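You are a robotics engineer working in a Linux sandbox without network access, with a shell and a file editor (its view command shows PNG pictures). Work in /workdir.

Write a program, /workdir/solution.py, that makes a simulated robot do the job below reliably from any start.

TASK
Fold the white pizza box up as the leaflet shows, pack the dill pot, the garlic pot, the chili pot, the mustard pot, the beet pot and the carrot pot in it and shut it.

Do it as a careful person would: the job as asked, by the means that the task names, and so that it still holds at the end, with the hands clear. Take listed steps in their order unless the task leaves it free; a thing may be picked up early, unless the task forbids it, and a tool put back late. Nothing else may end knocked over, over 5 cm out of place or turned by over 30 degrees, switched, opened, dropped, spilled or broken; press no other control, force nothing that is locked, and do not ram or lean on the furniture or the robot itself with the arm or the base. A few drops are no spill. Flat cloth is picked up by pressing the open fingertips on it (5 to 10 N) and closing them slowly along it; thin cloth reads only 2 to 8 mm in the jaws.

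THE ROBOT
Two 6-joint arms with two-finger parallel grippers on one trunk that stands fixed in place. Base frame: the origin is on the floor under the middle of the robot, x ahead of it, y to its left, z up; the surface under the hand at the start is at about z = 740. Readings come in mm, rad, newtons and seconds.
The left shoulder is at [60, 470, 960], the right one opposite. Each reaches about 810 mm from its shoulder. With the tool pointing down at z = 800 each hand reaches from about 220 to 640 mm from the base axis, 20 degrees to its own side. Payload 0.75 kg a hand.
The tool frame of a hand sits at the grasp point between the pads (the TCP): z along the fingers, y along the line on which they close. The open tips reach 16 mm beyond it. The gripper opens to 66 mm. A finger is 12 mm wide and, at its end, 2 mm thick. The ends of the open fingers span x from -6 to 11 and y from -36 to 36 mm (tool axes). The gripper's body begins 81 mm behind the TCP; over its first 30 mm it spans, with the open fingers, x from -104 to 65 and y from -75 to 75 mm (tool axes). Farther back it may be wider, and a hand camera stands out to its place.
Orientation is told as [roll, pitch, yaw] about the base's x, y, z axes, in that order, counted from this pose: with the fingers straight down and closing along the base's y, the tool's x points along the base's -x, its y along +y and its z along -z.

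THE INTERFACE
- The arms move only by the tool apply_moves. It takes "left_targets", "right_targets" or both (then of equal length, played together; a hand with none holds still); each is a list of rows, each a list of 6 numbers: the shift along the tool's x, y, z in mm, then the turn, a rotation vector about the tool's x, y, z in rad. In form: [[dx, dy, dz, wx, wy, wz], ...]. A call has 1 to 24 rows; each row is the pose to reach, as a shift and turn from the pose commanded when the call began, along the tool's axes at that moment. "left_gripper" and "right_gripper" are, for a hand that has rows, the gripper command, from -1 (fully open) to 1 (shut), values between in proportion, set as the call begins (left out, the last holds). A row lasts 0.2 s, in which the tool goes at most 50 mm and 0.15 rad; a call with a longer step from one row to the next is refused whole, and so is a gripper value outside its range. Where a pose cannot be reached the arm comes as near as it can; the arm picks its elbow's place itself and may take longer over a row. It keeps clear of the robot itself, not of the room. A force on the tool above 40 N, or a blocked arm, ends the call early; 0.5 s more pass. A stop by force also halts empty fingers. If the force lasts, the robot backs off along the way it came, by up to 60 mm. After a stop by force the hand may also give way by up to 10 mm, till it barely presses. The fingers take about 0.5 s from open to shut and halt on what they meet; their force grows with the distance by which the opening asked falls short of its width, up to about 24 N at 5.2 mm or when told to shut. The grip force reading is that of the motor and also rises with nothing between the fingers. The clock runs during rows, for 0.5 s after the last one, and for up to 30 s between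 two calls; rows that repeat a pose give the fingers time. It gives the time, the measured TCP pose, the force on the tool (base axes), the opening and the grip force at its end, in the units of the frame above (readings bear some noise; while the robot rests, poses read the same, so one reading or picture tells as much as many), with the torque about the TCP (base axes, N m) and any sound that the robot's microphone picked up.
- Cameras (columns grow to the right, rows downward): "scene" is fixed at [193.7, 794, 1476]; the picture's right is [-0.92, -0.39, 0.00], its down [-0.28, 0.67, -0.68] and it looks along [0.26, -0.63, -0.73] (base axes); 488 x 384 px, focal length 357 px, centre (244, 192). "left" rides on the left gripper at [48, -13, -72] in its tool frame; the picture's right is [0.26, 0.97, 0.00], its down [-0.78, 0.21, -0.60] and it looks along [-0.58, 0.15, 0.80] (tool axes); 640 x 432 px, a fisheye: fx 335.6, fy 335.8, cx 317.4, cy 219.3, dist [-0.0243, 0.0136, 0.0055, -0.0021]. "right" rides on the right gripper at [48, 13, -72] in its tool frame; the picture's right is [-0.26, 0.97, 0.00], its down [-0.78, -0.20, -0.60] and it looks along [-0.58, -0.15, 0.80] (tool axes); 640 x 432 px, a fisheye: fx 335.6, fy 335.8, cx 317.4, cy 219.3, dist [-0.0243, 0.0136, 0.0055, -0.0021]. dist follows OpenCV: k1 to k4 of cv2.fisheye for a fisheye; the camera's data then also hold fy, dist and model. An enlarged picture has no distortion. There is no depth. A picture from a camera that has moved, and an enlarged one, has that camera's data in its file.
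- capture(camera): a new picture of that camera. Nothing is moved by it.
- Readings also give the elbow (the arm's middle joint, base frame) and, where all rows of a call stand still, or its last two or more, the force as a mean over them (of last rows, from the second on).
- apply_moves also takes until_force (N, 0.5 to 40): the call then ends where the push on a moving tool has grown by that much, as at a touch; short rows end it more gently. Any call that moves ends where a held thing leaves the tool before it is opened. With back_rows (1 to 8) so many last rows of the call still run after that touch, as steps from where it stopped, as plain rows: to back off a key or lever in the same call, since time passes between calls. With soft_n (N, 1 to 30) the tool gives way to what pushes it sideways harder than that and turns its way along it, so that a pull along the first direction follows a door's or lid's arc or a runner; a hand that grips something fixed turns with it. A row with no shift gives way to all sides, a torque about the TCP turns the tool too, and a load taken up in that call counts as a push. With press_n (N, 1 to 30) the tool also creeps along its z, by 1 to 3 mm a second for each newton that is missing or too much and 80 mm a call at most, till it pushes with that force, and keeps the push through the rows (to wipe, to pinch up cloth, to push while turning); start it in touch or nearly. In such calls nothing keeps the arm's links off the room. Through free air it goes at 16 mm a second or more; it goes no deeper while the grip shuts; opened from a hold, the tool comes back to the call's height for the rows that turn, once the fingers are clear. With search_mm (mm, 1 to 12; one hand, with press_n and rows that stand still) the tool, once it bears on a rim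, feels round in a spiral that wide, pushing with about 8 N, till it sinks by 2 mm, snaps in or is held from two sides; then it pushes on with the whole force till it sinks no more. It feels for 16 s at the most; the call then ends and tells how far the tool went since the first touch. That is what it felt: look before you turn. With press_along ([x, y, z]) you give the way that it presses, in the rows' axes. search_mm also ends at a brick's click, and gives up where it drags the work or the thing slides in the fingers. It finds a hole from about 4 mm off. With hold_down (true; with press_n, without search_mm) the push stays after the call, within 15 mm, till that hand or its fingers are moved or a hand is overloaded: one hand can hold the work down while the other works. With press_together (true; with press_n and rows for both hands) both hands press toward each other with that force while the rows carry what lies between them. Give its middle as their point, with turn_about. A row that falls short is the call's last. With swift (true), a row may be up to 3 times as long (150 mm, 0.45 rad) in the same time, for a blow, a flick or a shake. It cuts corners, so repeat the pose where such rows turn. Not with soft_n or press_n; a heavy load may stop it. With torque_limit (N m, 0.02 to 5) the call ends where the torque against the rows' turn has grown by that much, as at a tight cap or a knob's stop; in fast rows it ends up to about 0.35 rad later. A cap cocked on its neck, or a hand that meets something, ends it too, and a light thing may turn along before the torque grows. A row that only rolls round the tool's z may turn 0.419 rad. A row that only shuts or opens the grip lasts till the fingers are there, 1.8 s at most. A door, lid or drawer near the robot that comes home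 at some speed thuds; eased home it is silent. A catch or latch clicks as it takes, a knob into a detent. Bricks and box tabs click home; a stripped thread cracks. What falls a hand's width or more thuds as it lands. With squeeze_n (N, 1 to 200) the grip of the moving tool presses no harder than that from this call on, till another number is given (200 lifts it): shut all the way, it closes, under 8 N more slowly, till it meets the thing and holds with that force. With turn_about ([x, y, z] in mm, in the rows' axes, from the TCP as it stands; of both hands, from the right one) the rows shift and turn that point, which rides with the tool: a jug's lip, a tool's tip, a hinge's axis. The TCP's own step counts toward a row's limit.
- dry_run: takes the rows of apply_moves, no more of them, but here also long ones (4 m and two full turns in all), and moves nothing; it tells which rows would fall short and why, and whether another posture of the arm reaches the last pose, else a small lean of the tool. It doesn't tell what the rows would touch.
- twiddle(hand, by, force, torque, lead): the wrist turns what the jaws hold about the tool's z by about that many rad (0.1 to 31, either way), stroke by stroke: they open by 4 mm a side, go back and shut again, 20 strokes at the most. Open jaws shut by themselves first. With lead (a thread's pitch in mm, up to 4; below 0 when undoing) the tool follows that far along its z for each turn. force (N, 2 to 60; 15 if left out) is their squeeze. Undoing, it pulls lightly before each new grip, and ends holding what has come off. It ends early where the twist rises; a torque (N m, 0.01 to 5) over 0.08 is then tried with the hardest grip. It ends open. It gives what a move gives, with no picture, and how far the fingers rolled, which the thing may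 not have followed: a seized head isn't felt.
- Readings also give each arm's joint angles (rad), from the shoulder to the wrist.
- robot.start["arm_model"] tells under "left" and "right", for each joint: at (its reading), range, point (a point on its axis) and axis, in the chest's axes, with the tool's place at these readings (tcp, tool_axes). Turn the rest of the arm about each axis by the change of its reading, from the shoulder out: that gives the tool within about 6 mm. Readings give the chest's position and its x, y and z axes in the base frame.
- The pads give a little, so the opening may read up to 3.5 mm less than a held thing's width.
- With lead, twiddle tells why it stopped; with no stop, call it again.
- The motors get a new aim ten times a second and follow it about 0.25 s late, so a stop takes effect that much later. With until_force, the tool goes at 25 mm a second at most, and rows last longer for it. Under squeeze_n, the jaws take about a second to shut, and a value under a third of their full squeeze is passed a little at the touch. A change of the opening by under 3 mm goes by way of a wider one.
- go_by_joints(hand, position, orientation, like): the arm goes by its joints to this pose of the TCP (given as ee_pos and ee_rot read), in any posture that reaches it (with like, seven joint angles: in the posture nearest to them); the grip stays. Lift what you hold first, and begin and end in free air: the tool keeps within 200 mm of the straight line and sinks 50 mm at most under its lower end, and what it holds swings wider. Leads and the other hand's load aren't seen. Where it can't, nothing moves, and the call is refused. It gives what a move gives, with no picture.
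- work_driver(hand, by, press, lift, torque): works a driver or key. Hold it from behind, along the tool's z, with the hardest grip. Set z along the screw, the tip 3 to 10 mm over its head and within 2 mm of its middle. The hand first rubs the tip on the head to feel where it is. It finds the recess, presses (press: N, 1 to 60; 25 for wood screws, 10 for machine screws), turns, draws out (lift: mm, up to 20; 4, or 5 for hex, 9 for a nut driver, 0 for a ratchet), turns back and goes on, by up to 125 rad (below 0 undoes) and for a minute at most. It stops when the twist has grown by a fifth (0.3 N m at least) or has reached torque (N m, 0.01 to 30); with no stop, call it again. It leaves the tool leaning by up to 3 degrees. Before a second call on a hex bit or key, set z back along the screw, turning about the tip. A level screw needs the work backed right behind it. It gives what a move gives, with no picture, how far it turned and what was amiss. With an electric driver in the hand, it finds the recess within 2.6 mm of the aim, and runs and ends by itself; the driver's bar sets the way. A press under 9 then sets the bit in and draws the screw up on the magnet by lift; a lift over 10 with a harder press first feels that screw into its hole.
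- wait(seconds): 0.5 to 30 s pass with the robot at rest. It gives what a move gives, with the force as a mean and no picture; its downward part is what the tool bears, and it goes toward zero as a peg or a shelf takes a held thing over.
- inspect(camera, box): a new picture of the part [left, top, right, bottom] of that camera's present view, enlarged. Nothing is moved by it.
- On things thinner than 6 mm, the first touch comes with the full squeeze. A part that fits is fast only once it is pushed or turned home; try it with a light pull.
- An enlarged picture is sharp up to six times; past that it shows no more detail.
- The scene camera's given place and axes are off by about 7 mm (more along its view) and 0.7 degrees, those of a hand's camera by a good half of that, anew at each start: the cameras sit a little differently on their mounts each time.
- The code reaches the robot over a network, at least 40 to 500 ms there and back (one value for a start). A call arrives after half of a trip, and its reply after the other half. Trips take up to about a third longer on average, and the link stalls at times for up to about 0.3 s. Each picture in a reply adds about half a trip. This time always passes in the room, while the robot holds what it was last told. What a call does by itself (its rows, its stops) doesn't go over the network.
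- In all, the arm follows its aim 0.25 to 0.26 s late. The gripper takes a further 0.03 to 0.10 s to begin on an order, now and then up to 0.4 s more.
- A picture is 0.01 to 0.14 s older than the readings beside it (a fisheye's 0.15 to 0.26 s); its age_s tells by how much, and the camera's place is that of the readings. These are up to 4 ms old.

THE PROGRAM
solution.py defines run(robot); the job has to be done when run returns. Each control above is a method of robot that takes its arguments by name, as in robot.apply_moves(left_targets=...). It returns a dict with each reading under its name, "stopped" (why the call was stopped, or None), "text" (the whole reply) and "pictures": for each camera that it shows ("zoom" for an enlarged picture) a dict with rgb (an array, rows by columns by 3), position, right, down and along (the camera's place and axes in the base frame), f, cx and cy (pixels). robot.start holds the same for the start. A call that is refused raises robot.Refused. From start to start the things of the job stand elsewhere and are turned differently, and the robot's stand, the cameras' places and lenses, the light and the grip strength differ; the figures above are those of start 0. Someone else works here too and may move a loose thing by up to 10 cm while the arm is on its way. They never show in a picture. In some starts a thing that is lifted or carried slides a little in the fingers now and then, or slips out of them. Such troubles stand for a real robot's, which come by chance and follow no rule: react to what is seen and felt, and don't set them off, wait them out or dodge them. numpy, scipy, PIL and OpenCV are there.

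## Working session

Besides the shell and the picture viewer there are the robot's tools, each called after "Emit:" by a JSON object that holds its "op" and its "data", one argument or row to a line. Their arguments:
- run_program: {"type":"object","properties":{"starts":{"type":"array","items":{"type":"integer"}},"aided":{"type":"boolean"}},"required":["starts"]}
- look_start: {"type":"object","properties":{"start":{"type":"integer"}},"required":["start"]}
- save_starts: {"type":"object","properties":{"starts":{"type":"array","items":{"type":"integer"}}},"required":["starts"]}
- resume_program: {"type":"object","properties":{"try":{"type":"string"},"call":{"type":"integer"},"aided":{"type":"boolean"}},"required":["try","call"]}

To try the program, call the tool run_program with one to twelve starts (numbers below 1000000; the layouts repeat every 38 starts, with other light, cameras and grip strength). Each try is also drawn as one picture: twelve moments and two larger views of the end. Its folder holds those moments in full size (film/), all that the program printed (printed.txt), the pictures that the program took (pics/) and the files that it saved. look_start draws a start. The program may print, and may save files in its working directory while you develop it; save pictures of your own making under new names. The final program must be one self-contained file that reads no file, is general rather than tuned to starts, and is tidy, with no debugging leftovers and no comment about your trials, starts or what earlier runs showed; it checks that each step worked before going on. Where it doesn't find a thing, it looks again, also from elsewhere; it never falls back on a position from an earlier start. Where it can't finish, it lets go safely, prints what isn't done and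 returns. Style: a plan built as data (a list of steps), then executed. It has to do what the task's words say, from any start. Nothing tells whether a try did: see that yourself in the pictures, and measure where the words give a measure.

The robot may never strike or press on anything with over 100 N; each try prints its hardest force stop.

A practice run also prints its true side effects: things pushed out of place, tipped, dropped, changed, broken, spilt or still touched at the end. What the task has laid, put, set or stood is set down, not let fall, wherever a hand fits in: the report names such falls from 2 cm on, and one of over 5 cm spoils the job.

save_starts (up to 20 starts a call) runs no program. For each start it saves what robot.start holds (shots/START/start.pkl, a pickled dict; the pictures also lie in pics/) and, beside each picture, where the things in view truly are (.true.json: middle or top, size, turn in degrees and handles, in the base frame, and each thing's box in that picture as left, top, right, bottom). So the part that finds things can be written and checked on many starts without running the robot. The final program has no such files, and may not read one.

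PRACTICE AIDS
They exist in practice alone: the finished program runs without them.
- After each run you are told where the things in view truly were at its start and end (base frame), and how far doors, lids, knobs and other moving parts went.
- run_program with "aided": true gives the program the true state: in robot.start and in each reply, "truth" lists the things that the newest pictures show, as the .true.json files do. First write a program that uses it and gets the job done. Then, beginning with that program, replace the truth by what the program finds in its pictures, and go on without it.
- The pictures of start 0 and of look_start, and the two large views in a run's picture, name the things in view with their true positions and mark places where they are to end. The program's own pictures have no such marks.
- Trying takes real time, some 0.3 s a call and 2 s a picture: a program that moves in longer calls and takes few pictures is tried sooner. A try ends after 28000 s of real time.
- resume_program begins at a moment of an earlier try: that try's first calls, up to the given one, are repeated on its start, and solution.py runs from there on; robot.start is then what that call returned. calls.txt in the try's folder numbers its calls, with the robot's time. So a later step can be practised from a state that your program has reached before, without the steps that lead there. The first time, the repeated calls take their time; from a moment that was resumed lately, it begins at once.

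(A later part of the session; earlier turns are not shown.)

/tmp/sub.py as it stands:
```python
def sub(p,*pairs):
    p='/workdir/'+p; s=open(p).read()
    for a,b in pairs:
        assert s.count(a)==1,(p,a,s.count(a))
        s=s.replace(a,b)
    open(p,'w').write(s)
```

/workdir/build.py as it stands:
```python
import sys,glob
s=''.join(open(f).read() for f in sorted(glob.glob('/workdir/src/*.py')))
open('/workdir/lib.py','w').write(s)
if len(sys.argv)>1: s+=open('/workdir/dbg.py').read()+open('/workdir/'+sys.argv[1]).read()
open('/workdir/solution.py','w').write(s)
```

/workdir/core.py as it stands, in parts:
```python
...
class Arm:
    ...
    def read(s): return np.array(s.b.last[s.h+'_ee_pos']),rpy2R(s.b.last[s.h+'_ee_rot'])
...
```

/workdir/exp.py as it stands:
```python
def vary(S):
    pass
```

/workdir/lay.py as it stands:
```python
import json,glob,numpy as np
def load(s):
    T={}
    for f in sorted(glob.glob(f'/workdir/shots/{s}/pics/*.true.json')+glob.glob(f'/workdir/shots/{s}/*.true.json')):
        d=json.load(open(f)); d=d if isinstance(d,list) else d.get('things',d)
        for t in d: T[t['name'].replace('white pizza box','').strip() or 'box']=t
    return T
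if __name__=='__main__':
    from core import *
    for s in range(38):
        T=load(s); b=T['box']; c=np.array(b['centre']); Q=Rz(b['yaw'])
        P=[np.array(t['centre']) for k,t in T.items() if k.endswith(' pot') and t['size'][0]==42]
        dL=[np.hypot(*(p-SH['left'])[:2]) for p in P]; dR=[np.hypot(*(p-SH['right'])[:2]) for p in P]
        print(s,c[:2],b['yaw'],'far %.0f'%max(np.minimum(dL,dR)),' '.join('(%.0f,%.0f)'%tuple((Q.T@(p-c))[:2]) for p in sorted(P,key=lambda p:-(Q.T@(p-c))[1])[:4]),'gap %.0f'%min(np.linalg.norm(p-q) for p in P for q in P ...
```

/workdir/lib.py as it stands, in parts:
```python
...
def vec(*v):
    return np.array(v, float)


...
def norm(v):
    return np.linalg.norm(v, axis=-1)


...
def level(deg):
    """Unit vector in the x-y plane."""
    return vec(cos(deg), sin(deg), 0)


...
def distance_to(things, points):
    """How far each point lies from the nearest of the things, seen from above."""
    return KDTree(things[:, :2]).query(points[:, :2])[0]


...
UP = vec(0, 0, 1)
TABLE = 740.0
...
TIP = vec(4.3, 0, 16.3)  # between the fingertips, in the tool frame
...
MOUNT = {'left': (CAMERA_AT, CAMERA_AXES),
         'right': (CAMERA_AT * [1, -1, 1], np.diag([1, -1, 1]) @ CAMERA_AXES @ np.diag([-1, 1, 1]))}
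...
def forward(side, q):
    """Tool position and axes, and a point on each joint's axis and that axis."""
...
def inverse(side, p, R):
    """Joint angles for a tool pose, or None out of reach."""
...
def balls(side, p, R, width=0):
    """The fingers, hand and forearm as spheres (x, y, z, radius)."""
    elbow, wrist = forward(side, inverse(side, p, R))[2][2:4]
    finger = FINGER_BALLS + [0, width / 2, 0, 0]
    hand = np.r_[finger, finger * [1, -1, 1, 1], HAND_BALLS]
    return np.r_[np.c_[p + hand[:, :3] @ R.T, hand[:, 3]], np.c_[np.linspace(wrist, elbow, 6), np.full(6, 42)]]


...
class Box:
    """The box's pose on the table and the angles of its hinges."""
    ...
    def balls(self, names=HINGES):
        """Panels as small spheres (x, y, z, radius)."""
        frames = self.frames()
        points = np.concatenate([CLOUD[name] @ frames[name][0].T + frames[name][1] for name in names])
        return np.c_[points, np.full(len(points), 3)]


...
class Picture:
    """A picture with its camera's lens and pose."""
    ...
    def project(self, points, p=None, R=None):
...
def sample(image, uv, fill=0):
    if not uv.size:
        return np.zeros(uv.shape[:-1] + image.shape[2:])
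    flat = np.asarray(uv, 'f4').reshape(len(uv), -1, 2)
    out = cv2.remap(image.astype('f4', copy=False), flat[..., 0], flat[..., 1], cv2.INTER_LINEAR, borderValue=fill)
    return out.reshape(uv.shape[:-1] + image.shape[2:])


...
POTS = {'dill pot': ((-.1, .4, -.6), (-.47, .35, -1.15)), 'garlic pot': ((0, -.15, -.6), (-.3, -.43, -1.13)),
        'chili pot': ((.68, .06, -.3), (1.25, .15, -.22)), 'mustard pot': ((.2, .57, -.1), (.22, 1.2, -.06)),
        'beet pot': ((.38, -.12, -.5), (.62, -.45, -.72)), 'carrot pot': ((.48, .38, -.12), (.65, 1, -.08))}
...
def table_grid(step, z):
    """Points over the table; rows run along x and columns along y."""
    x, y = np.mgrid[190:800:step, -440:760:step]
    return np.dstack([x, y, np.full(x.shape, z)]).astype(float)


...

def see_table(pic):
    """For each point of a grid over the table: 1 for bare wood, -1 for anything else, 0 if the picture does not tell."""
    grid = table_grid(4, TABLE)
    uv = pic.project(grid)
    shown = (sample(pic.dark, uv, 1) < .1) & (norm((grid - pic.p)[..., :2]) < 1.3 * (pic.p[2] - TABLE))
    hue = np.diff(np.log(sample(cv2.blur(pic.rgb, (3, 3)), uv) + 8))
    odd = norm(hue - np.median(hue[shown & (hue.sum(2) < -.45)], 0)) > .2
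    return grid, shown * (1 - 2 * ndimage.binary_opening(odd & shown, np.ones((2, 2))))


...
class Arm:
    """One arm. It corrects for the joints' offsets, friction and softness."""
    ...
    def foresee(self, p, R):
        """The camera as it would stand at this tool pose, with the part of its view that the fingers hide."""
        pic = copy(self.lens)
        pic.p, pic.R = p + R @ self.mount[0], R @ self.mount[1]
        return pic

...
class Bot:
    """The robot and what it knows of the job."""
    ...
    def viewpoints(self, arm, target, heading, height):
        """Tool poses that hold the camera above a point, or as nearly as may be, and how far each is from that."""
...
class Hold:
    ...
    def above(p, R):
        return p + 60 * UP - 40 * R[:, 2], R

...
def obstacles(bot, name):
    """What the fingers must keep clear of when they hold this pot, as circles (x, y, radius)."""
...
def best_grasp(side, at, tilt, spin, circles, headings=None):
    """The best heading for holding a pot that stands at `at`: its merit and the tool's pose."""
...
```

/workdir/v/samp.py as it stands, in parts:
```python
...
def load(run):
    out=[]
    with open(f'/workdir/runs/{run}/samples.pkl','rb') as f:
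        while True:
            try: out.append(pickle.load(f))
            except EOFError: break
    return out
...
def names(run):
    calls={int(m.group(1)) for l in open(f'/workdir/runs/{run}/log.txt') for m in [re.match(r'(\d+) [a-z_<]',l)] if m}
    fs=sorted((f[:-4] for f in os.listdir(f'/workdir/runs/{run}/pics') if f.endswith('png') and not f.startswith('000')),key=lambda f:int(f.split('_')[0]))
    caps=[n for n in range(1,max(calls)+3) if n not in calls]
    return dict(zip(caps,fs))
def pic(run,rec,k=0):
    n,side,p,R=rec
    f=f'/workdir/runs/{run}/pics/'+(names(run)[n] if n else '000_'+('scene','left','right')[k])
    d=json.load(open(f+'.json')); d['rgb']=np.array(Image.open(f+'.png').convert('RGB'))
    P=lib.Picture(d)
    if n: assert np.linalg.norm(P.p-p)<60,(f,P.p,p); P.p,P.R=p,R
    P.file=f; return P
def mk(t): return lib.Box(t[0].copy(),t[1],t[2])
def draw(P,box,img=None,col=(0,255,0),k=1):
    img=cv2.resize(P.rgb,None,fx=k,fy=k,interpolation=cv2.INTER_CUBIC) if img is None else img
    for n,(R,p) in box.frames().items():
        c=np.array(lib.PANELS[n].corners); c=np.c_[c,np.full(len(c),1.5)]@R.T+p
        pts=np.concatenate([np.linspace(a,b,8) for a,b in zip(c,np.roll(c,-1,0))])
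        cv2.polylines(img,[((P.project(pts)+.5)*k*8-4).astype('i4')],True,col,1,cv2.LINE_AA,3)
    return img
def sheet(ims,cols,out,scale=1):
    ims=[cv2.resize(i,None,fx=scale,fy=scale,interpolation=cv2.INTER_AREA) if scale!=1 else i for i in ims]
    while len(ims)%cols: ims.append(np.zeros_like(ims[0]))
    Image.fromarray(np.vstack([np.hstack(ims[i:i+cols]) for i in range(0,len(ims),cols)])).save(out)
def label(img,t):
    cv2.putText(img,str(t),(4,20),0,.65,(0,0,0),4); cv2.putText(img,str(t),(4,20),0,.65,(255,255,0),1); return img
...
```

View /tmp/a.png

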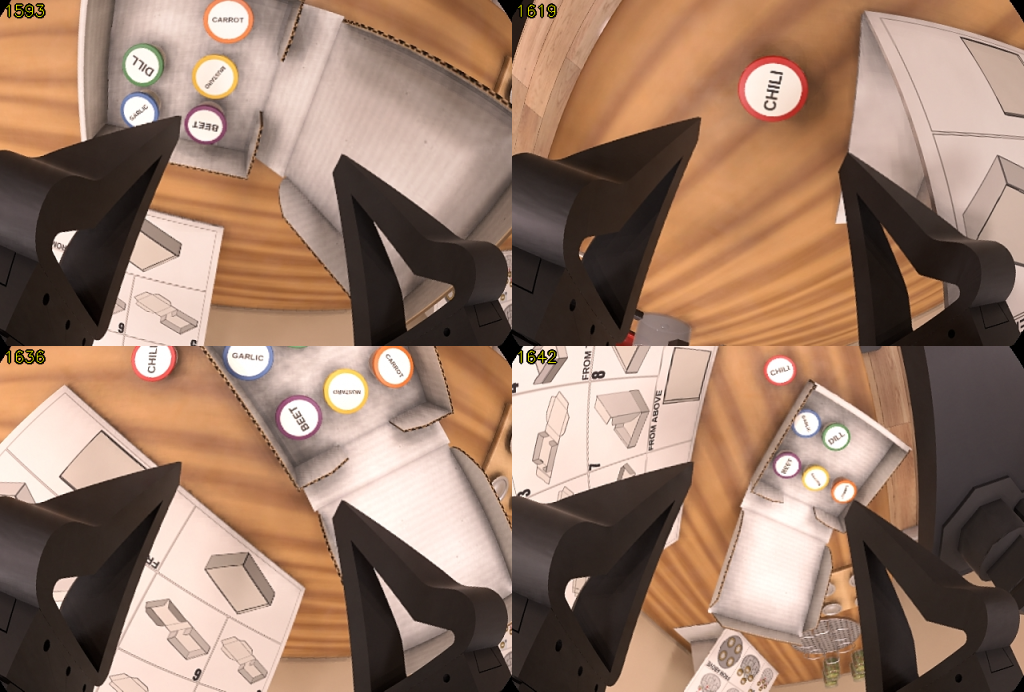

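```bash
cd /workdir; cat mock.py | head -70; ls runs/058_start10 runs/058_start10/film; cat runs/058_start10/pics/$(python -c "
import sys; sys.path.insert(0,'v')
from samp import *
print(names('058_start10')[1619])").json | head -c 900
```

```text
"""kinematic dry run of the whole plan: finds python errors, reach problems and pot plans"""
import sys,pickle,time,traceback; import numpy as np
import lib as L
from lib import *
from lay import load
class Refused(Exception): pass
def frames():
    f=sys._getframe(); o={}
    while f: o.setdefault(f.f_code.co_name,f); f=f.f_back
    return o
class Robot:
    Refused=Refused
    def __init__(s,S):
        st=pickle.load(open(f'shots/{S}/start.pkl','rb')); s.n=0; s.rows=0; s.w={'left':66,'right':66}; s.log=[]
        s.P={h:(np.array(st[h+'_ee_pos']),Rotation.from_euler('xyz',st[h+'_ee_rot']).as_matrix()@POINTING_DOWN) for h in s.w}
        s.start=s.reply(); s.mingap=999
    def capture(s,camera): return {'pictures':{'scene':SCENE}}
    def reply(s):
        r=dict(stopped=None,text=''); F=frames()
        for h,(p,R) in s.P.items():
            q=inverse(h,p,R)
            if q is None: q=s.q[h]
            s.q=getattr(s,'q',{}); s.q[h]=q
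            r.update({h+'_ee_pos':p,h+'_ee_rot':Rotation.from_matrix(R@POINTING_DOWN).as_euler('xyz'),h+'_joint angles':np.insert(q,2,0),h+'_opening':max(s.w[h],41 if 'carry' in F else 8 if 'roll_front' in F and 'move_box' not in F else 3),h+'_gripper_force':14,h+'_contact_force':[0,0,15]})
        return r
    def apply_moves(s,**k):
        s.n+=1
        for h in s.w:
            if h+'_targets' in k:
                p,R=s.P[h]; T=np.array(k[h+'_targets']); s.rows+=len(T); assert len(T)<=24 and norm(np.diff(np.r_[[[0,0,0]],T[:,:3]],axis=0)).max()<50
                for t in T[::2]:
                    s.P[h]=(p+R@t[:3],R@rot(t[3:]))
                    if all(inverse(a,*s.P[a]) is not None for a in s.w):
                        g=gap(*[balls(a,*s.P[a]) for a in s.w])
                        if g<s.mingap: s.mingap=g; s.where=[n for n in frames() if n in dir(L)][:2]
                s.P[h]=(p+R@T[-1,:3],R@rot(T[-1,3:]))
                if h+'_gripper' in k: s.w[h]=(1-k[h+'_gripper'])*33
        return s.reply()
    def wait(s,seconds): s.rows+=5*seconds; return s.reply()
st0=pickle.load(open('shots/0/start.pkl','rb')); SCENE=st0['pictures']['scene']; LENS=Picture(st0['pictures']['left'])
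def one(S):
    T=load(S); robot=Robot(S); pots={n:vec(*T[n]['centre'][:2],740) for n in POTS}; carries=[]
    L.find_blank=lambda pics:Box(vec(*T['box']['centre'][:2],740),T['box']['yaw'])
    def pic(arm): arm.jaws(None,1); arm.lag_up*=0; arm.lag_down*=0; robot.pics=getattr(robot,'pics',0)+1; arm.lens=LENS; return arm.foresee(*arm.pose())
    Arm.picture=pic; Arm.calibrate=lambda s,v,b,m:len(v)>=4 or print('  few views',s.side,len(v)); Arm.learn=lambda s:None
    L.free_run=lambda p,b:{31:478,13:535,1:540,25:545,35:550,34:535,14:545,11:545}.get(S,700); L.bare_spots=lambda v,k:np.array(list(product(range(345,556,15),range(-205,120,15),[TABLE])))
    L.find_pots=lambda p,b:dict(pots); L.STIFFNESS=STIFFNESS*1e3
    def track(box,pics,moved,pivot): step(box,moved); return box,2
    def step(box,moved):
        F=frames(); a=box.angle; last=robot.__dict__.setdefault('seen',{}); step=F['attempt'].f_locals['step'].text; k=last[step]=last.get(step,0)+('move_box' not in F and 'drag_blank' not in F)
        if 'move_box' in F or 'drag_blank' in F or k<2: return True
        if 'stand_flap' in F and a[moved[-1]]>60 and F['stand_flap'].f_lineno<F['stand_flap'].f_code.co_firstlineno+14: return True
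        if 'stand_flap' in F: n=moved[-1]; a[n]=a[n]+28 if 'lift_flap' in F else 66 if a[n]<60 else 90
        elif 'fold_ear' in F: n=moved[0]; a[n]=45 if a[n]<30 else 70 if a[n]<60 else 89; a[n.split()[0]+' side']=78
        elif 'raise_front' in F: a['front wall']+=25; a['inner wall']=68
        elif 'straighten_sides' in F: a[moved[0]]=86 if len(moved)==1 else a[moved[0]]
        elif 'roll_front' in F and 'hold' in F['roll_front'].f_locals: a.update({'front wall':90,'wall top':90,'inner wall':90})
        elif 'shut_lid' in F: a['back wall']=a['lid']=90
        return True
    L.track=track
    def carry(bot,name,arm,tilt,spin,goal,put):
        CARRY(bot,name,arm,tilt,spin,goal,put); pots[name]=goal; carries.append(f"{arm.side[0]}{tilt}{'>' if in_box(bot.box,goal) else ''}")
    L.carry=carry; t=time.time()
    try: L.run(robot)
    except Exception: traceback.print_exc()
    print(S,'calls',robot.n,'pics',robot.pics,'sim %.0f'%(robot.rows*.2+robot.n*.8),'gap %.0f'%robot.mingap,robot.where,' '.join(carries),'%.0fs'%(time.time()-t))
CARRY=L.carry
for S in map(int,sys.argv[1:] or range(38)): one(S)
runs/058_start10:
calls.txt
film
film.png
log.txt
pics
printed.txt
samples.pkl
solution.py

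runs/058_start10/film:
00_0s.png
01_79s.png
02_182s.png
03_282s.png
04_537s.png
05_823s.png
06_1129s.png
07_1560s.png
08_2152s.png
09_2521s.png
10_2943s.png
11_3317s.png
{"position": [315.9, 14.0, 920.5], "right": [0.7319, 0.6792, 0.055], "down": [0.5364, -0.6241, 0.5681], "along": [0.4202, -0.3864, -0.8211], "f": 335.6, "cx": 317.4, "cy": 219.3, "fy": 335.8, "dist": [-0.0243, 0.0136, 0.0055, -0.0021], "model": "fisheye", "age_s": 0.216}
```

```bash
cd /workdir; cat > /tmp/a.py <<'E'
import sys; sys.path.insert(0,'/workdir/v')
from samp import *
from lib import *
import lib
np.set_printoptions(precision=2,suppress=True,linewidth=200)
box=Box(vec(403.3,163.4,740),-5.4,{'front wall':90})
at=vec(346,-24,740); goal=box.at(-52,-33,3)
pots={'c':(353,204),'d':(401,130),'m':(406,199),'g':(449,126),'b':(456,195)}
class B: pass
bot=B(); bot.box=box; bot.pots={k:vec(*v,743) for k,v in pots.items()}; bot.pots['x']=at
circ=obstacles(bot,'x')
for tilt in (0,10):
  for spin in (0,180)[:1+(tilt>0)]:
    t=best_grasp('left',at,tilt,spin,circ)[1]; g=best_grasp('left',goal,tilt,spin,circ,box.yaw+vec(0,180))[1]
    print(tilt,spin,t and inverse('left',t[0]+64*UP,t[1]),g and inverse('left',g[0]+64*UP,g[1]))
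    if t and g:
        q0,q1=inverse('left',t[0]+64*UP,t[1]),inverse('left',g[0]+64*UP,g[1])
        for q in np.linspace(q0,q1,9):
            p,R=forward('left',q)[:2]; print('  ',p+R@TIP-TABLE*UP,R[:,2])
E
python /tmp/a.py
```

```text
0 0 [ 1.05  0.96  0.79 -0.    1.39  0.  ] [ 0.85  0.49  1.66 -0.    0.99  0.76]
   [346. -24.  74.] [ 0. -0. -1.]
   [351.9   -7.98  75.59] [ 0. -0. -1.]
   [356.32   9.39  76.86] [ 0. -0. -1.]
   [359.18  28.01  77.81] [-0. -0. -1.]
   [360.43  47.76  78.4 ] [ 0. -0. -1.]
   [360.01  68.51  78.63] [ 0. -0. -1.]
   [357.89  90.13  78.48] [-0. -0. -1.]
   [354.04 112.49  77.94] [-0.  0. -1.]
   [348.43 135.44  77.  ] [ 0. -0. -1.]
10 0 [1.05 0.79 1.13 0.   1.05 0.  ] [ 0.91  0.42  1.79 -0.17  0.82  0.93]
   [346. -24.  74.] [ 0.09 -0.15 -0.98]
   [350.16  -5.77  75.03] [ 0.1  -0.13 -0.99]
   [353.25  13.09  75.9 ] [ 0.11 -0.12 -0.99]
   [355.25  32.49  76.61] [ 0.13 -0.1  -0.99]
   [356.14  52.38  77.13] [ 0.14 -0.08 -0.99]
   [355.92  72.68  77.45] [ 0.15 -0.06 -0.99]
   [354.56  93.34  77.54] [ 0.16 -0.05 -0.99]
   [352.07 114.28  77.4 ] [ 0.17 -0.03 -0.99]
   [348.43 135.44  77.  ] [ 0.17 -0.02 -0.98]
10 180 [0.98 0.85 1.02 0.17 1.2  1.97] [0.8  0.57 1.52 0.12 1.18 0.65]
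   [346. -24.  74.] [-0.09 -0.15 -0.98]
   [349.7   -5.15  74.18] [-0.09 -0.13 -0.99]
   [352.44  14.14  74.41] [-0.1  -0.11 -0.99]
   [354.2   33.8   74.71] [-0.11 -0.08 -0.99]
   [355.    53.78  75.06] [-0.12 -0.06 -0.99]
   [354.82  74.    75.47] [-0.13 -0.04 -0.99]
   [353.67  94.4   75.94] [-0.15 -0.02 -0.99]
   [351.53 114.9   76.45] [-0.16 -0.   -0.99]
   [348.43 135.44  77.  ] [-0.17  0.02 -0.98]
```

```bash
cd /workdir; cat > /tmp/a.py <<'E'
import sys; sys.path.insert(0,'/workdir/v')
from samp import *
run='058_start10'; S=load(run)
b=[s for s in S if s['kind']=='track' and s['pics'][0][0]==1593][0]['got']
ims=[]
for s in S:
    if s['kind']=='pots' and s['pics'][0][0] in (1578,1619):
        P=pic(run,s['pics'][0]); ims.append(label(draw(P,mk(b)),s['pics'][0][0]))
for f in ('10_2943s','11_3317s'): ims.append(cv2.resize(np.array(Image.open(f'runs/{run}/film/{f}.png').convert('RGB')),(640,432)))
sheet(ims,2,'/tmp/a.png',.8)
E
python /tmp/a.py
```

```text
(no output)
```

View /tmp/a.png

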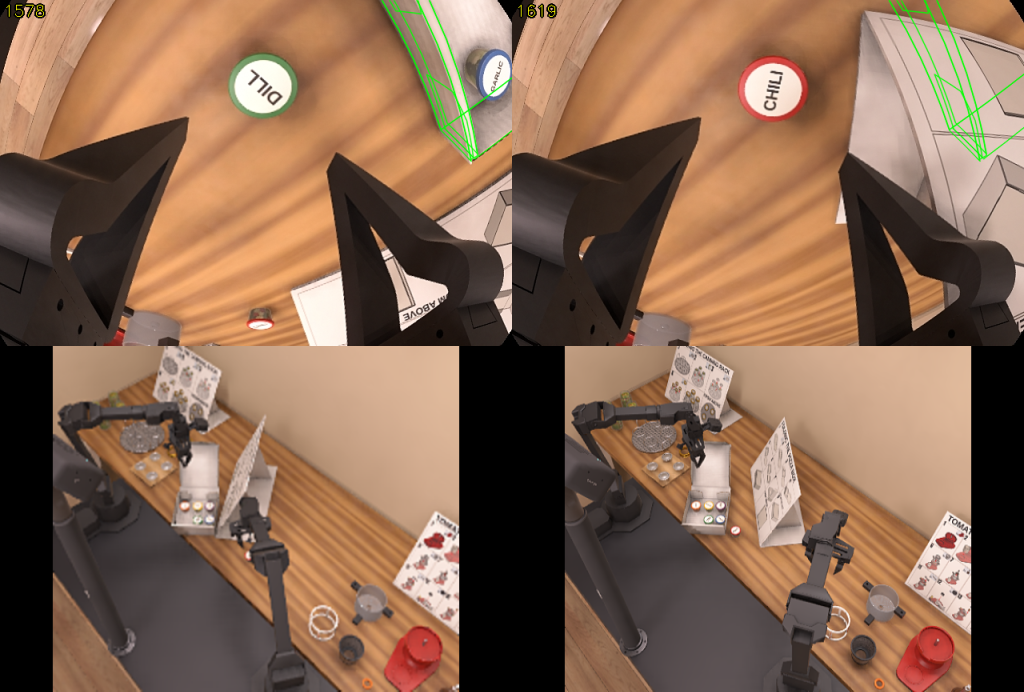

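```bash
cd /workdir; cat lay.py | head -30; python - <<'E'
from lay import load
import json,glob
T=load(10)
for k,v in T.items():
    if not k.endswith('pot') and 'pivot' not in v: print(k,{a:b for a,b in v.items() if a not in('name','box','picture_box')})
print(sorted({k for s in range(38) for k in load(s) if 'leaf' in k or 'card' in k or 'sheet' in k}))
E
python - <<'E'
import sys; sys.path.insert(0,'/workdir/v')
from samp import *
run='058_start10'
ims=[np.array(Image.open(f'runs/{run}/film/{f}.png').convert('RGB')) for f in ('09_2521s','10_2943s')]
print(ims[0].shape); sheet(ims,2,'/tmp/a.png',1)
E
```

```text
import json,glob,numpy as np
def load(s):
    T={}
    for f in sorted(glob.glob(f'/workdir/shots/{s}/pics/*.true.json')+glob.glob(f'/workdir/shots/{s}/*.true.json')):
        d=json.load(open(f)); d=d if isinstance(d,list) else d.get('things',d)
        for t in d: T[t['name'].replace('white pizza box','').strip() or 'box']=t
    return T
if __name__=='__main__':
    from core import *
    for s in range(38):
        T=load(s); b=T['box']; c=np.array(b['centre']); Q=Rz(b['yaw'])
        P=[np.array(t['centre']) for k,t in T.items() if k.endswith(' pot') and t['size'][0]==42]
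        dL=[np.hypot(*(p-SH['left'])[:2]) for p in P]; dR=[np.hypot(*(p-SH['right'])[:2]) for p in P]
        print(s,c[:2],b['yaw'],'far %.0f'%max(np.minimum(dL,dR)),' '.join('(%.0f,%.0f)'%tuple((Q.T@(p-c))[:2]) for p in sorted(P,key=lambda p:-(Q.T@(p-c))[1])[:4]),'gap %.0f'%min(np.linalg.norm(p-q) for p in P for q in P if p is not q))
box {'centre': [359.0, 170.0, 741.0], 'size': [173.0, 183.0, 3.0], 'yaw': -20.0, 'tilt': 0, 'foot_top_z': [740.0, 743.0]}
inside {'top': [359.0, 172.0, 743.0], 'size': [146.0, 146.0], 'yaw': -20.0}
[]
(400, 640, 3)
```

View /tmp/a.png

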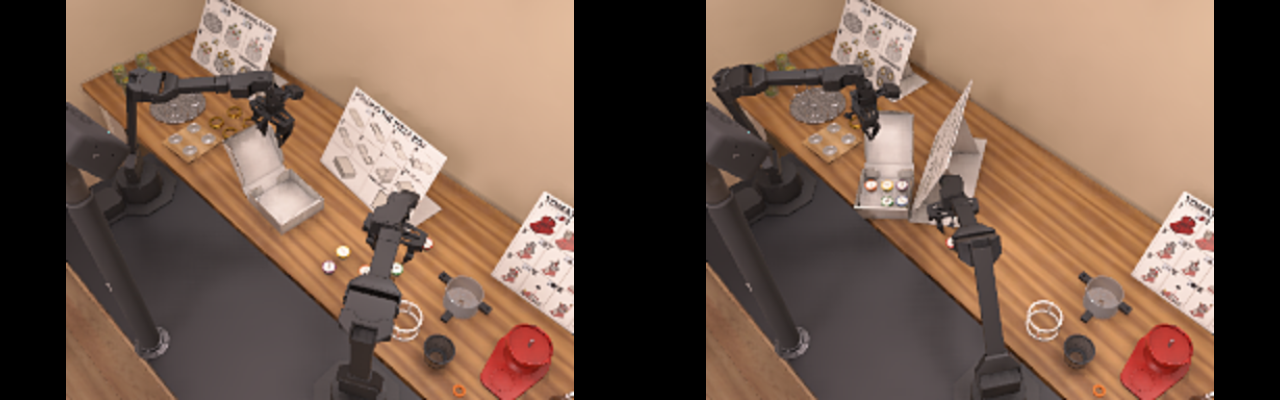

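```bash
cd /workdir; cat > /tmp/a.py <<'E'
import sys; sys.path.insert(0,'/workdir/v'); sys.path.insert(0,'/workdir')
from samp import *
from lib import *
from lay import load as L
ims=[]
for s in range(38):
    st=pickle.load(open(f'shots/{s}/start.pkl','rb')); P=Picture(st['pictures']['scene'])
    x,y=np.mgrid[900:250:-4,560:-440:-4]; g=np.dstack([x,y,np.full(x.shape,740.)])
    img=sample(P.rgb,P.project(g)).clip(0,255).astype('u1').copy()
    for X in (600,700): img[(900-X)//4,::3]=(0,255,0)
    for Y in (-200,0,200): img[::3,(560-Y)//4]=(0,255,255)
    ims.append(label(img,s))
sheet(ims,6,'/tmp/a.png',1)
E
python /tmp/a.py
```

```text
(no output)
```

View /tmp/a.png

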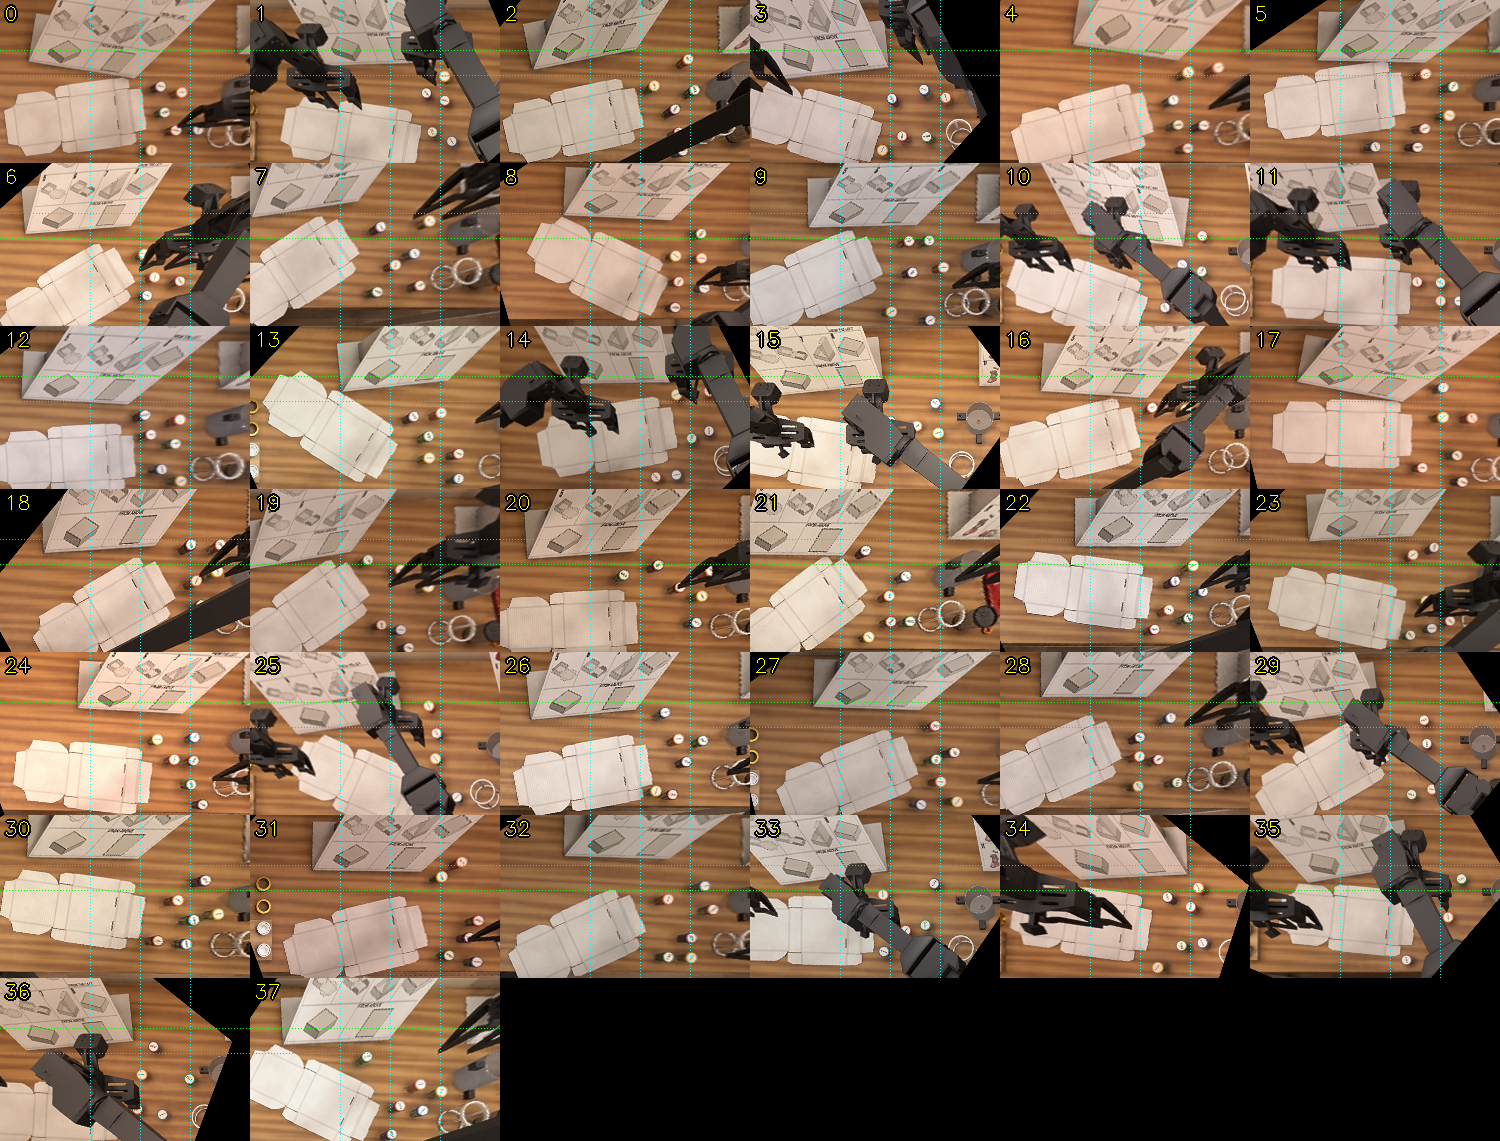

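```bash
cd /workdir; cat > /tmp/a.py <<'E'
import sys,glob; sys.path.insert(0,'/workdir/v')
from samp import *
ims=[]
for r in sorted(glob.glob('runs/05[3-8]_*')):
    f=sorted(glob.glob(r+'/film/*.png'))
    a,b=(np.array(Image.open(x).convert('RGB'))[30:260,150:520] for x in (f[0],f[-1]))
    g=lambda i:cv2.cvtColor(i,cv2.COLOR_RGB2GRAY)
    ims.append(label(np.dstack([g(a),g(b),g(b)]),r[6:].replace('start','')))
print(len(ims)); sheet(ims,7,'/tmp/a.png',.6)
E
python /tmp/a.py
```

```text
40
```

View /tmp/a.png

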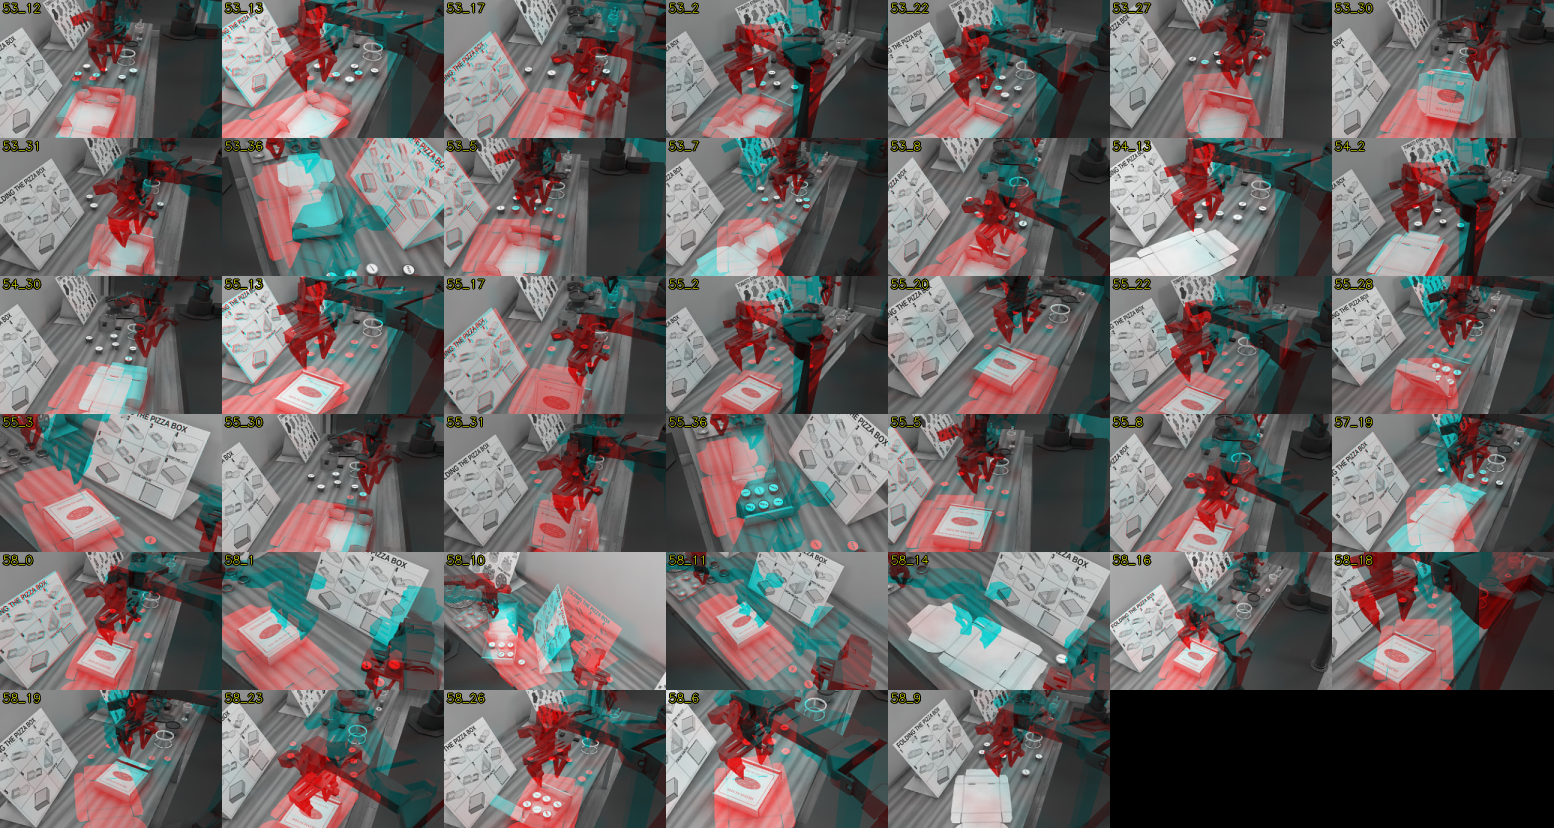

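```bash
cd /workdir; for s in 9 14; do grep "POTS\|>>" runs/058_start$s/log.txt | head -14 | cut -c1-150; done; cat > /tmp/a.py <<'E'
import sys,glob; sys.path.insert(0,'/workdir/v')
from samp import *
ims=[]
for run in ('058_start9','058_start14'):
    for s in [s for s in load(run) if s['kind']=='pots'][:6]:
        P=pic(run,s['pics'][0]); img=P.rgb.copy(); 
        g=np.array([274,-113,765.]) if run[-1]=='9' else np.array([287,-143,765.])
        cv2.circle(img,P.project(g).astype(int),25,(0,255,0),2)
        ims.append(label(img,f"{run[9:]} {s['pics'][0][0]} {P.p.round()}"))
sheet(ims,4,'/tmp/a.png',.6)
E
python /tmp/a.py
```

```text
42 POTS beet[454. -42.]e5 carr[ 473. -160.]e6 chil[573. -27.]e5 dill[ 575. -104.]e5
45 POTS must[302.  36.]e4 beet[453. -42.]e5 carr[ 473. -160.]e5 chil[573. -27.]e5 dill[ 575. -104.]e5
48 POTS must[302.  34.]e3 beet[453. -43.]e4 carr[ 473. -161.]e5 chil[572. -29.]e4 dill[ 574. -105.]e4
51 POTS chil[573. -25.]e7 dill[ 576. -102.]e6
55 POTS beet[454. -44.]e4
59 POTS must[302.  36.]e4 beet[453. -42.]e5 carr[ 473. -160.]e5 chil[573. -27.]e5 dill[ 575. -104.]e5
64 POTS beet[450. -43.]e1 carr[ 469. -158.]e5 chil[569. -28.]e2 dill[ 571. -105.]e1
67 POTS beet[449. -44.]e1 chil[568. -29.]e2 dill[ 570. -107.]e1
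70 POTS chil[569. -28.]e2 dill[ 571. -105.]e2
73 POTS beet[449. -44.]e1 chil[568. -29.]e1 dill[ 570. -107.]e1
77 POTS 
80 POTS 
>> Trouble (move pots out of the way): not found: the garlic pot
89 POTS beet[454. -42.]e5 carr[ 473. -160.]e5 chil[573. -27.]e5 dill[ 575. -104.]e5
41 POTS dill[ 438. -198.]e5 beet[ 467. -263.]e6 must[ 603. -138.]e9
44 POTS dill[ 439. -199.]e5 beet[ 467. -264.]e6 must[ 603. -139.]e9 carr[ 617. -262.]e10
47 POTS chil[288. -61.]e2 must[ 601. -135.]e10 carr[ 615. -257.]e13
50 POTS beet[ 469. -271.]e8 must[ 605. -147.]e13 carr[ 619. -270.]e11
54 POTS dill[ 439. -197.]e4 beet[ 469. -264.]e4 carr[ 623. -263.]e4
58 POTS dill[ 439. -198.]e5 beet[ 467. -263.]e6 must[ 603. -138.]e8 carr[ 618. -262.]e9
64 POTS dill[ 445. -193.]e4 beet[ 475. -260.]e5 carr[ 627. -257.]e5
67 POTS dill[ 445. -193.]e5 beet[ 474. -260.]e5 must[ 611. -132.]e4
70 POTS dill[ 445. -192.]e6 beet[ 475. -258.]e6 must[ 611. -131.]e5 carr[ 627. -256.]e7
73 POTS dill[ 445. -191.]e6 must[ 611. -130.]e6
77 POTS 
80 POTS 
>> Trouble (move pots out of the way): not found: the garlic pot
91 POTS dill[ 438. -198.]e5 beet[ 467. -263.]e6 must[ 603. -138.]e9
```

View /tmp/a.png

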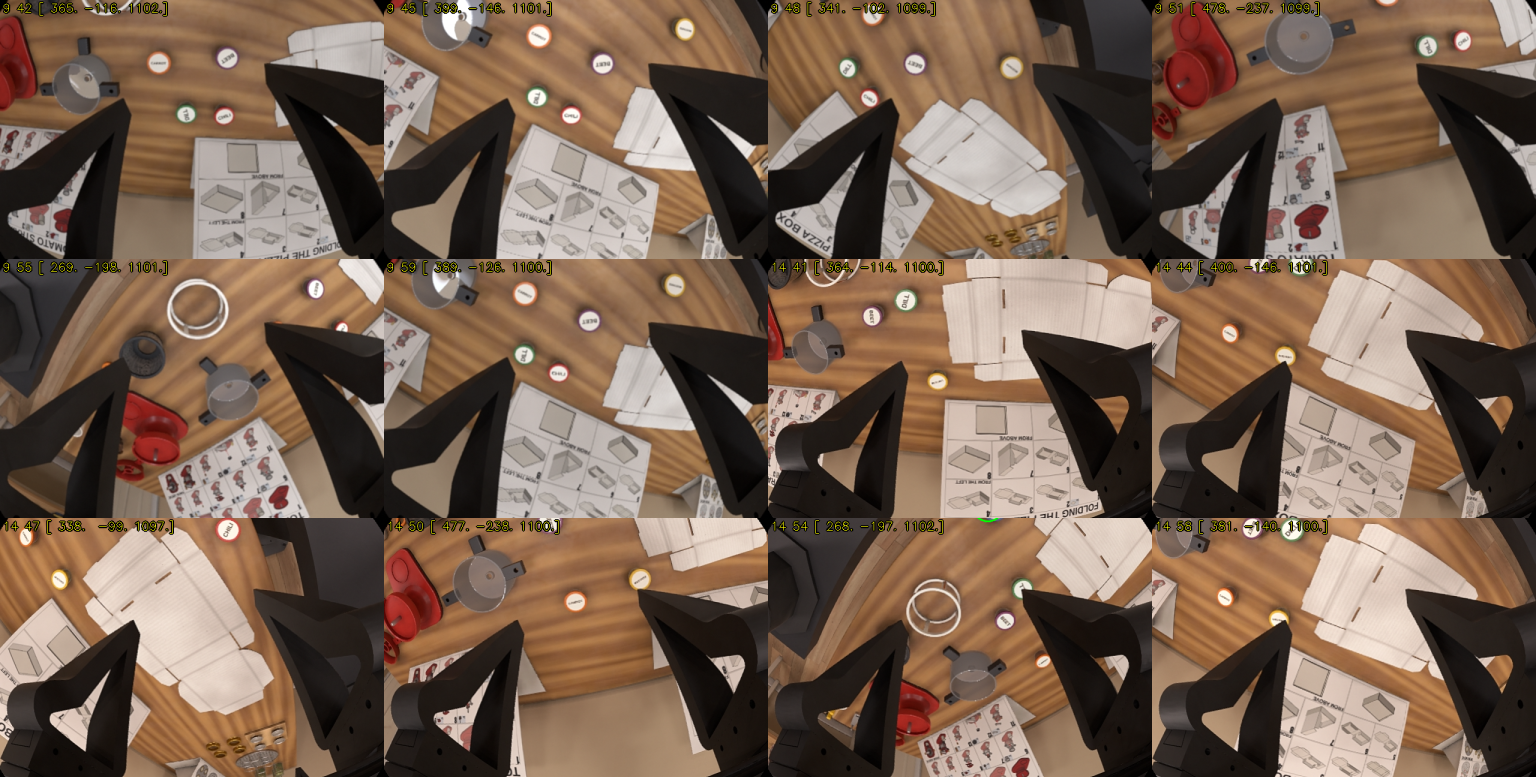

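```bash
cd /workdir; cat > /tmp/a.py <<'E'
import sys,glob; sys.path.insert(0,'/workdir/v')
from samp import *
from lib import *
from lay import load as L
np.set_printoptions(precision=0,suppress=True,linewidth=200)
P=np.array([L(s)[n]['centre'] for s in range(38) for n in POTS if n in L(s)]); print(len(P),P.min(0),P.max(0))
print(sorted(P[:,0])[:8],sorted(P[:,0])[-8:],sorted(P[:,1])[:8],sorted(P[:,1])[-8:])
run='058_start9'; s=[s for s in load(run) if s['kind']=='pots'][:6]; pics=[pic(run,x['pics'][0]) for x in s]
lens=copy(pics[0]); lens.dark=np.median([p.dark for p in pics],0)
class A: side='right'; mount=MOUNT['right']
arm=A(); arm.lens=lens
class B: box=None
area=np.array(list(product(range(250,741,20),range(-350,151,20),[765.]))); area=area[(distance_to(P,area)<70)]
ring=np.array([21*level(a) for a in range(0,360,60)])
def cover(p,R):
    c=Arm.foresee(arm,p,R); return (sample(c.dark,c.project(area[:,None]+ring),1).max(1)<.1)&(norm((area-c.p)[:,:2])<1.15*(c.p[2]-765))
opts={}
for x,y,h in product(range(300,601,50),range(-300,101,50),range(-60,121,20)):
    v=list(Bot.viewpoints(B,arm,vec(x,y,TABLE),h,360))
    if v:
        c,p,R=min(v,key=lambda o:o[0])
        if c==0: opts[x,y,h]=cover(p,R)
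print(len(opts),len(area))
K=list(opts); C=np.array([opts[k] for k in K]).astype(float)
U=1-C; pair=U@U.T; 
best=[]
for i,j in zip(*np.unravel_index(np.argsort(pair.ravel())[:400],pair.shape)):
    r=U@(U[i]*U[j]); k=r.argmin(); best.append((r[k],pair[i,j],K[i],K[j],K[k]))
print(*sorted(best)[:8],sep='\n')
w=np.ones(len(area))
for k in sorted(best)[0][2:]: w*=np.where(opts[k],.25,1)
for _ in range(4):
    k=K[(C@w).argmax()]; w*=np.where(opts[k],.25,1); print(k,[(w>t).sum() for t in (.9,.2,.05)])
E
python /tmp/a.py
```

```text
228 [ 274. -303.  752.] [693. 166. 752.]
[np.float64(274.0), np.float64(274.0), np.float64(277.0), np.float64(280.0), np.float64(282.0), np.float64(282.0), np.float64(283.0), np.float64(287.0)] [np.float64(642.0), np.float64(645.0), np.float64(647.0), np.float64(652.0), np.float64(664.0), np.float64(673.0), np.float64(687.0), np.float64(693.0)] [np.float64(-303.0), np.float64(-288.0), np.float64(-284.0), np.float64(-279.0), np.float64(-278.0), np.float64(-278.0), np.float64(-269.0), np.float64(-267.0)] [np.float64(94.0), np.float64(108.0), np.float64(114.0), np.float64(115.0), np.float64(116.0), np.float64(125.0), np.float64(137.0), np.float64(166.0)]
264 593
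(np.float64(15.0), np.float64(76.0), (350, -300, 120), (450, -100, 40), (300, 0, 40))
(np.float64(15.0), np.float64(76.0), (450, -100, 40), (350, -300, 120), (300, 0, 40))
(np.float64(16.0), np.float64(62.0), (350, -300, 120), (400, -50, 40), (350, -150, 100))
(np.float64(16.0), np.float64(62.0), (400, -50, 40), (350, -300, 120), (350, -150, 100))
(np.float64(16.0), np.float64(94.0), (350, -150, 100), (400, -50, 40), (300, -300, 100))
(np.float64(16.0), np.float64(94.0), (400, -50, 40), (350, -150, 100), (300, -300, 100))
(np.float64(17.0), np.float64(102.0), (350, -300, 100), (400, -50, 40), (350, -150, 100))
(np.float64(17.0), np.float64(102.0), (400, -50, 40), (350, -300, 100), (350, -150, 100))
(350, -150, 100) [np.int64(12), np.int64(137), np.int64(416)]
(450, -150, -40) [np.int64(9), np.int64(47), np.int64(287)]
(350, -50, 120) [np.int64(5), np.int64(27), np.int64(173)]
(450, -100, -20) [np.int64(5), np.int64(15), np.int64(79)]
```

```bash
cd /workdir; cp -r src src_058; python - <<'E'
import sys; sys.path.insert(0,'/tmp')
from sub import sub
s=open('src/3b_track.py').read()
old=s[s.index('def see_table(pic):'):]
new='''def wood_at(pic, points):
    """For each point: 1 if the picture shows bare wood in line with it, -1 for anything else, 0 if it does not tell."""
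    hue = np.diff(np.log(cv2.blur(pic.rgb, (3, 3)) + 8.)) * (1 - pic.dark[..., None])
    table = sample(hue, pic.project(table_grid(8, TABLE)))
    odd = ndimage.binary_opening(norm(hue - np.median(table[table.sum(2) < -.45], 0)) > .2, np.ones((4, 4)))
    return np.rint(sample((1 - pic.dark) * (1 - 2 * odd), pic.project(points)))


def see_table(pic):
    """A grid over the table, and what the picture shows of it from above."""
    grid = table_grid(4, TABLE)
    return grid, wood_at(pic, grid) * (norm((grid - pic.p)[..., :2]) < 1.3 * (pic.p[2] - TABLE))


def free_run(pic, box):
    """The y up to which the table is bare beyond the end of the flat blank."""
    grid, seen = see_table(pic)
    things = grid[(seen < 0) & (abs(grid[..., 0] - 435) < 105) & (grid[..., 1] > 420)]
    return things[distance_to(box.balls(), things) > 22, 1].min(initial=700) - 8


def bare_spots(pics, known):
    """Spots in front of the robot that pictures show to be well clear of everything but the `known` points."""
    grids, seen = zip(*map(see_table, pics))
    grid, bare, shown = grids[0], np.max(seen, 0) > 0, np.any(seen, 0)
    things = grid[shown & ~bare]
    things = things[distance_to(known, things) > 45]
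    spots = np.array(list(product(range(345, 556, 15), range(-205, 120, 15), [TABLE])))
    return spots[(distance_to(things, spots) > 58) & (distance_to(grid[~shown], spots) > 10)]


def find_things(pics, known):
    """What else stands on the table, as spheres: columns behind which no picture shows wood."""
    grid = np.array([table_grid(14, TABLE + z) for z in range(0, 300, 20)])
    seen = np.array([wood_at(pic, grid) for pic in pics])
    solid = (seen.max(0) < 1) & (seen.min(0) < 0)
    solid[0] &= (distance_to(known, grid[0].reshape(-1, 3)).reshape(solid[0].shape) > 40) & (grid[0, ..., 0] > 290)
    solid = np.logical_and.accumulate(solid)
    points = grid[solid & ~ndimage.binary_erosion(solid, border_value=1)]
    return np.c_[points, np.full(len(points), 8)]
'''
sub('src/3b_track.py',(old,new))
E
python build.py exp.py; cat > /tmp/a.py <<'E'
import sys,glob,time; sys.path.insert(0,'/workdir/v')
from samp import *
from lib import *
ims=[]
for run in sorted(r[5:] for r in glob.glob('runs/058_*')):
    S=load(run); fr=[s for s in S if s['kind']=='free'][0]; box=mk(fr['box']); F=pic(run,fr['pics'][0])
    sv=[s for s in S if s['kind']=='pots']; k=next(i for i,s in enumerate(sv) if i>1 and (s['pics'][0][2][2]<1080 or s['pics'][0][1]!='right')) 
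    pics=[pic(run,s['pics'][0]) for s in sv[:min(k,3)]]; pots={}
    for s in sv[:k]: pots.update(s['got'])
    t=time.time(); th=find_things(pics,np.r_[list(pots.values()),box.balls()[:,:3]]); t=time.time()-t
    print(run,len(pics),fr['got'],free_run(F,box),len(th),'%.2f'%t,end=' | ')
    x,y=np.mgrid[800:200:-3,700:-440:-3]; g=np.dstack([x,y,np.full(x.shape,740.)]); img=np.zeros(x.shape+(3,),'u1')
    for P in pics[::-1]:
        m=sample(P.dark,P.project(g),1)<.1; img[m]=sample(P.rgb,P.project(g))[m]*.8
    for p in th[np.argsort(th[:,2])]:
        h=(p[2]-740)/280; cv2.circle(img,(int((700-p[1])/3),int((800-p[0])/3)),1,(int(255*h),int(255*(1-h)),255*(h==0).item()),-1)
    ims.append(label(img,run[9:]))
sheet(ims,4,'/tmp/a.png',1)
E
python /tmp/a.py
```

```text
058_start0 3 624.0 624.0 1747 0.12 | 058_start1 3 532.0 532.0 1704 0.11 | 058_start10 3 528.0 528.0 1902 0.11 | 058_start11 3 532.0 532.0 1847 0.10 | 058_start14 3 592.0 584.0 1593 0.17 | 058_start16 2 632.0 632.0 1560 0.11 | 058_start18 3 636.0 636.0 1851 0.17 | 058_start19 3 692.0 692.0 1896 0.16 | 058_start23 3 580.0 580.0 1347 0.15 | 058_start26 3 592.0 592.0 1788 0.16 | 058_start6 3 624.0 624.0 1799 0.16 | 058_start9 3 684.0 684.0 1675 0.14 | 
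```

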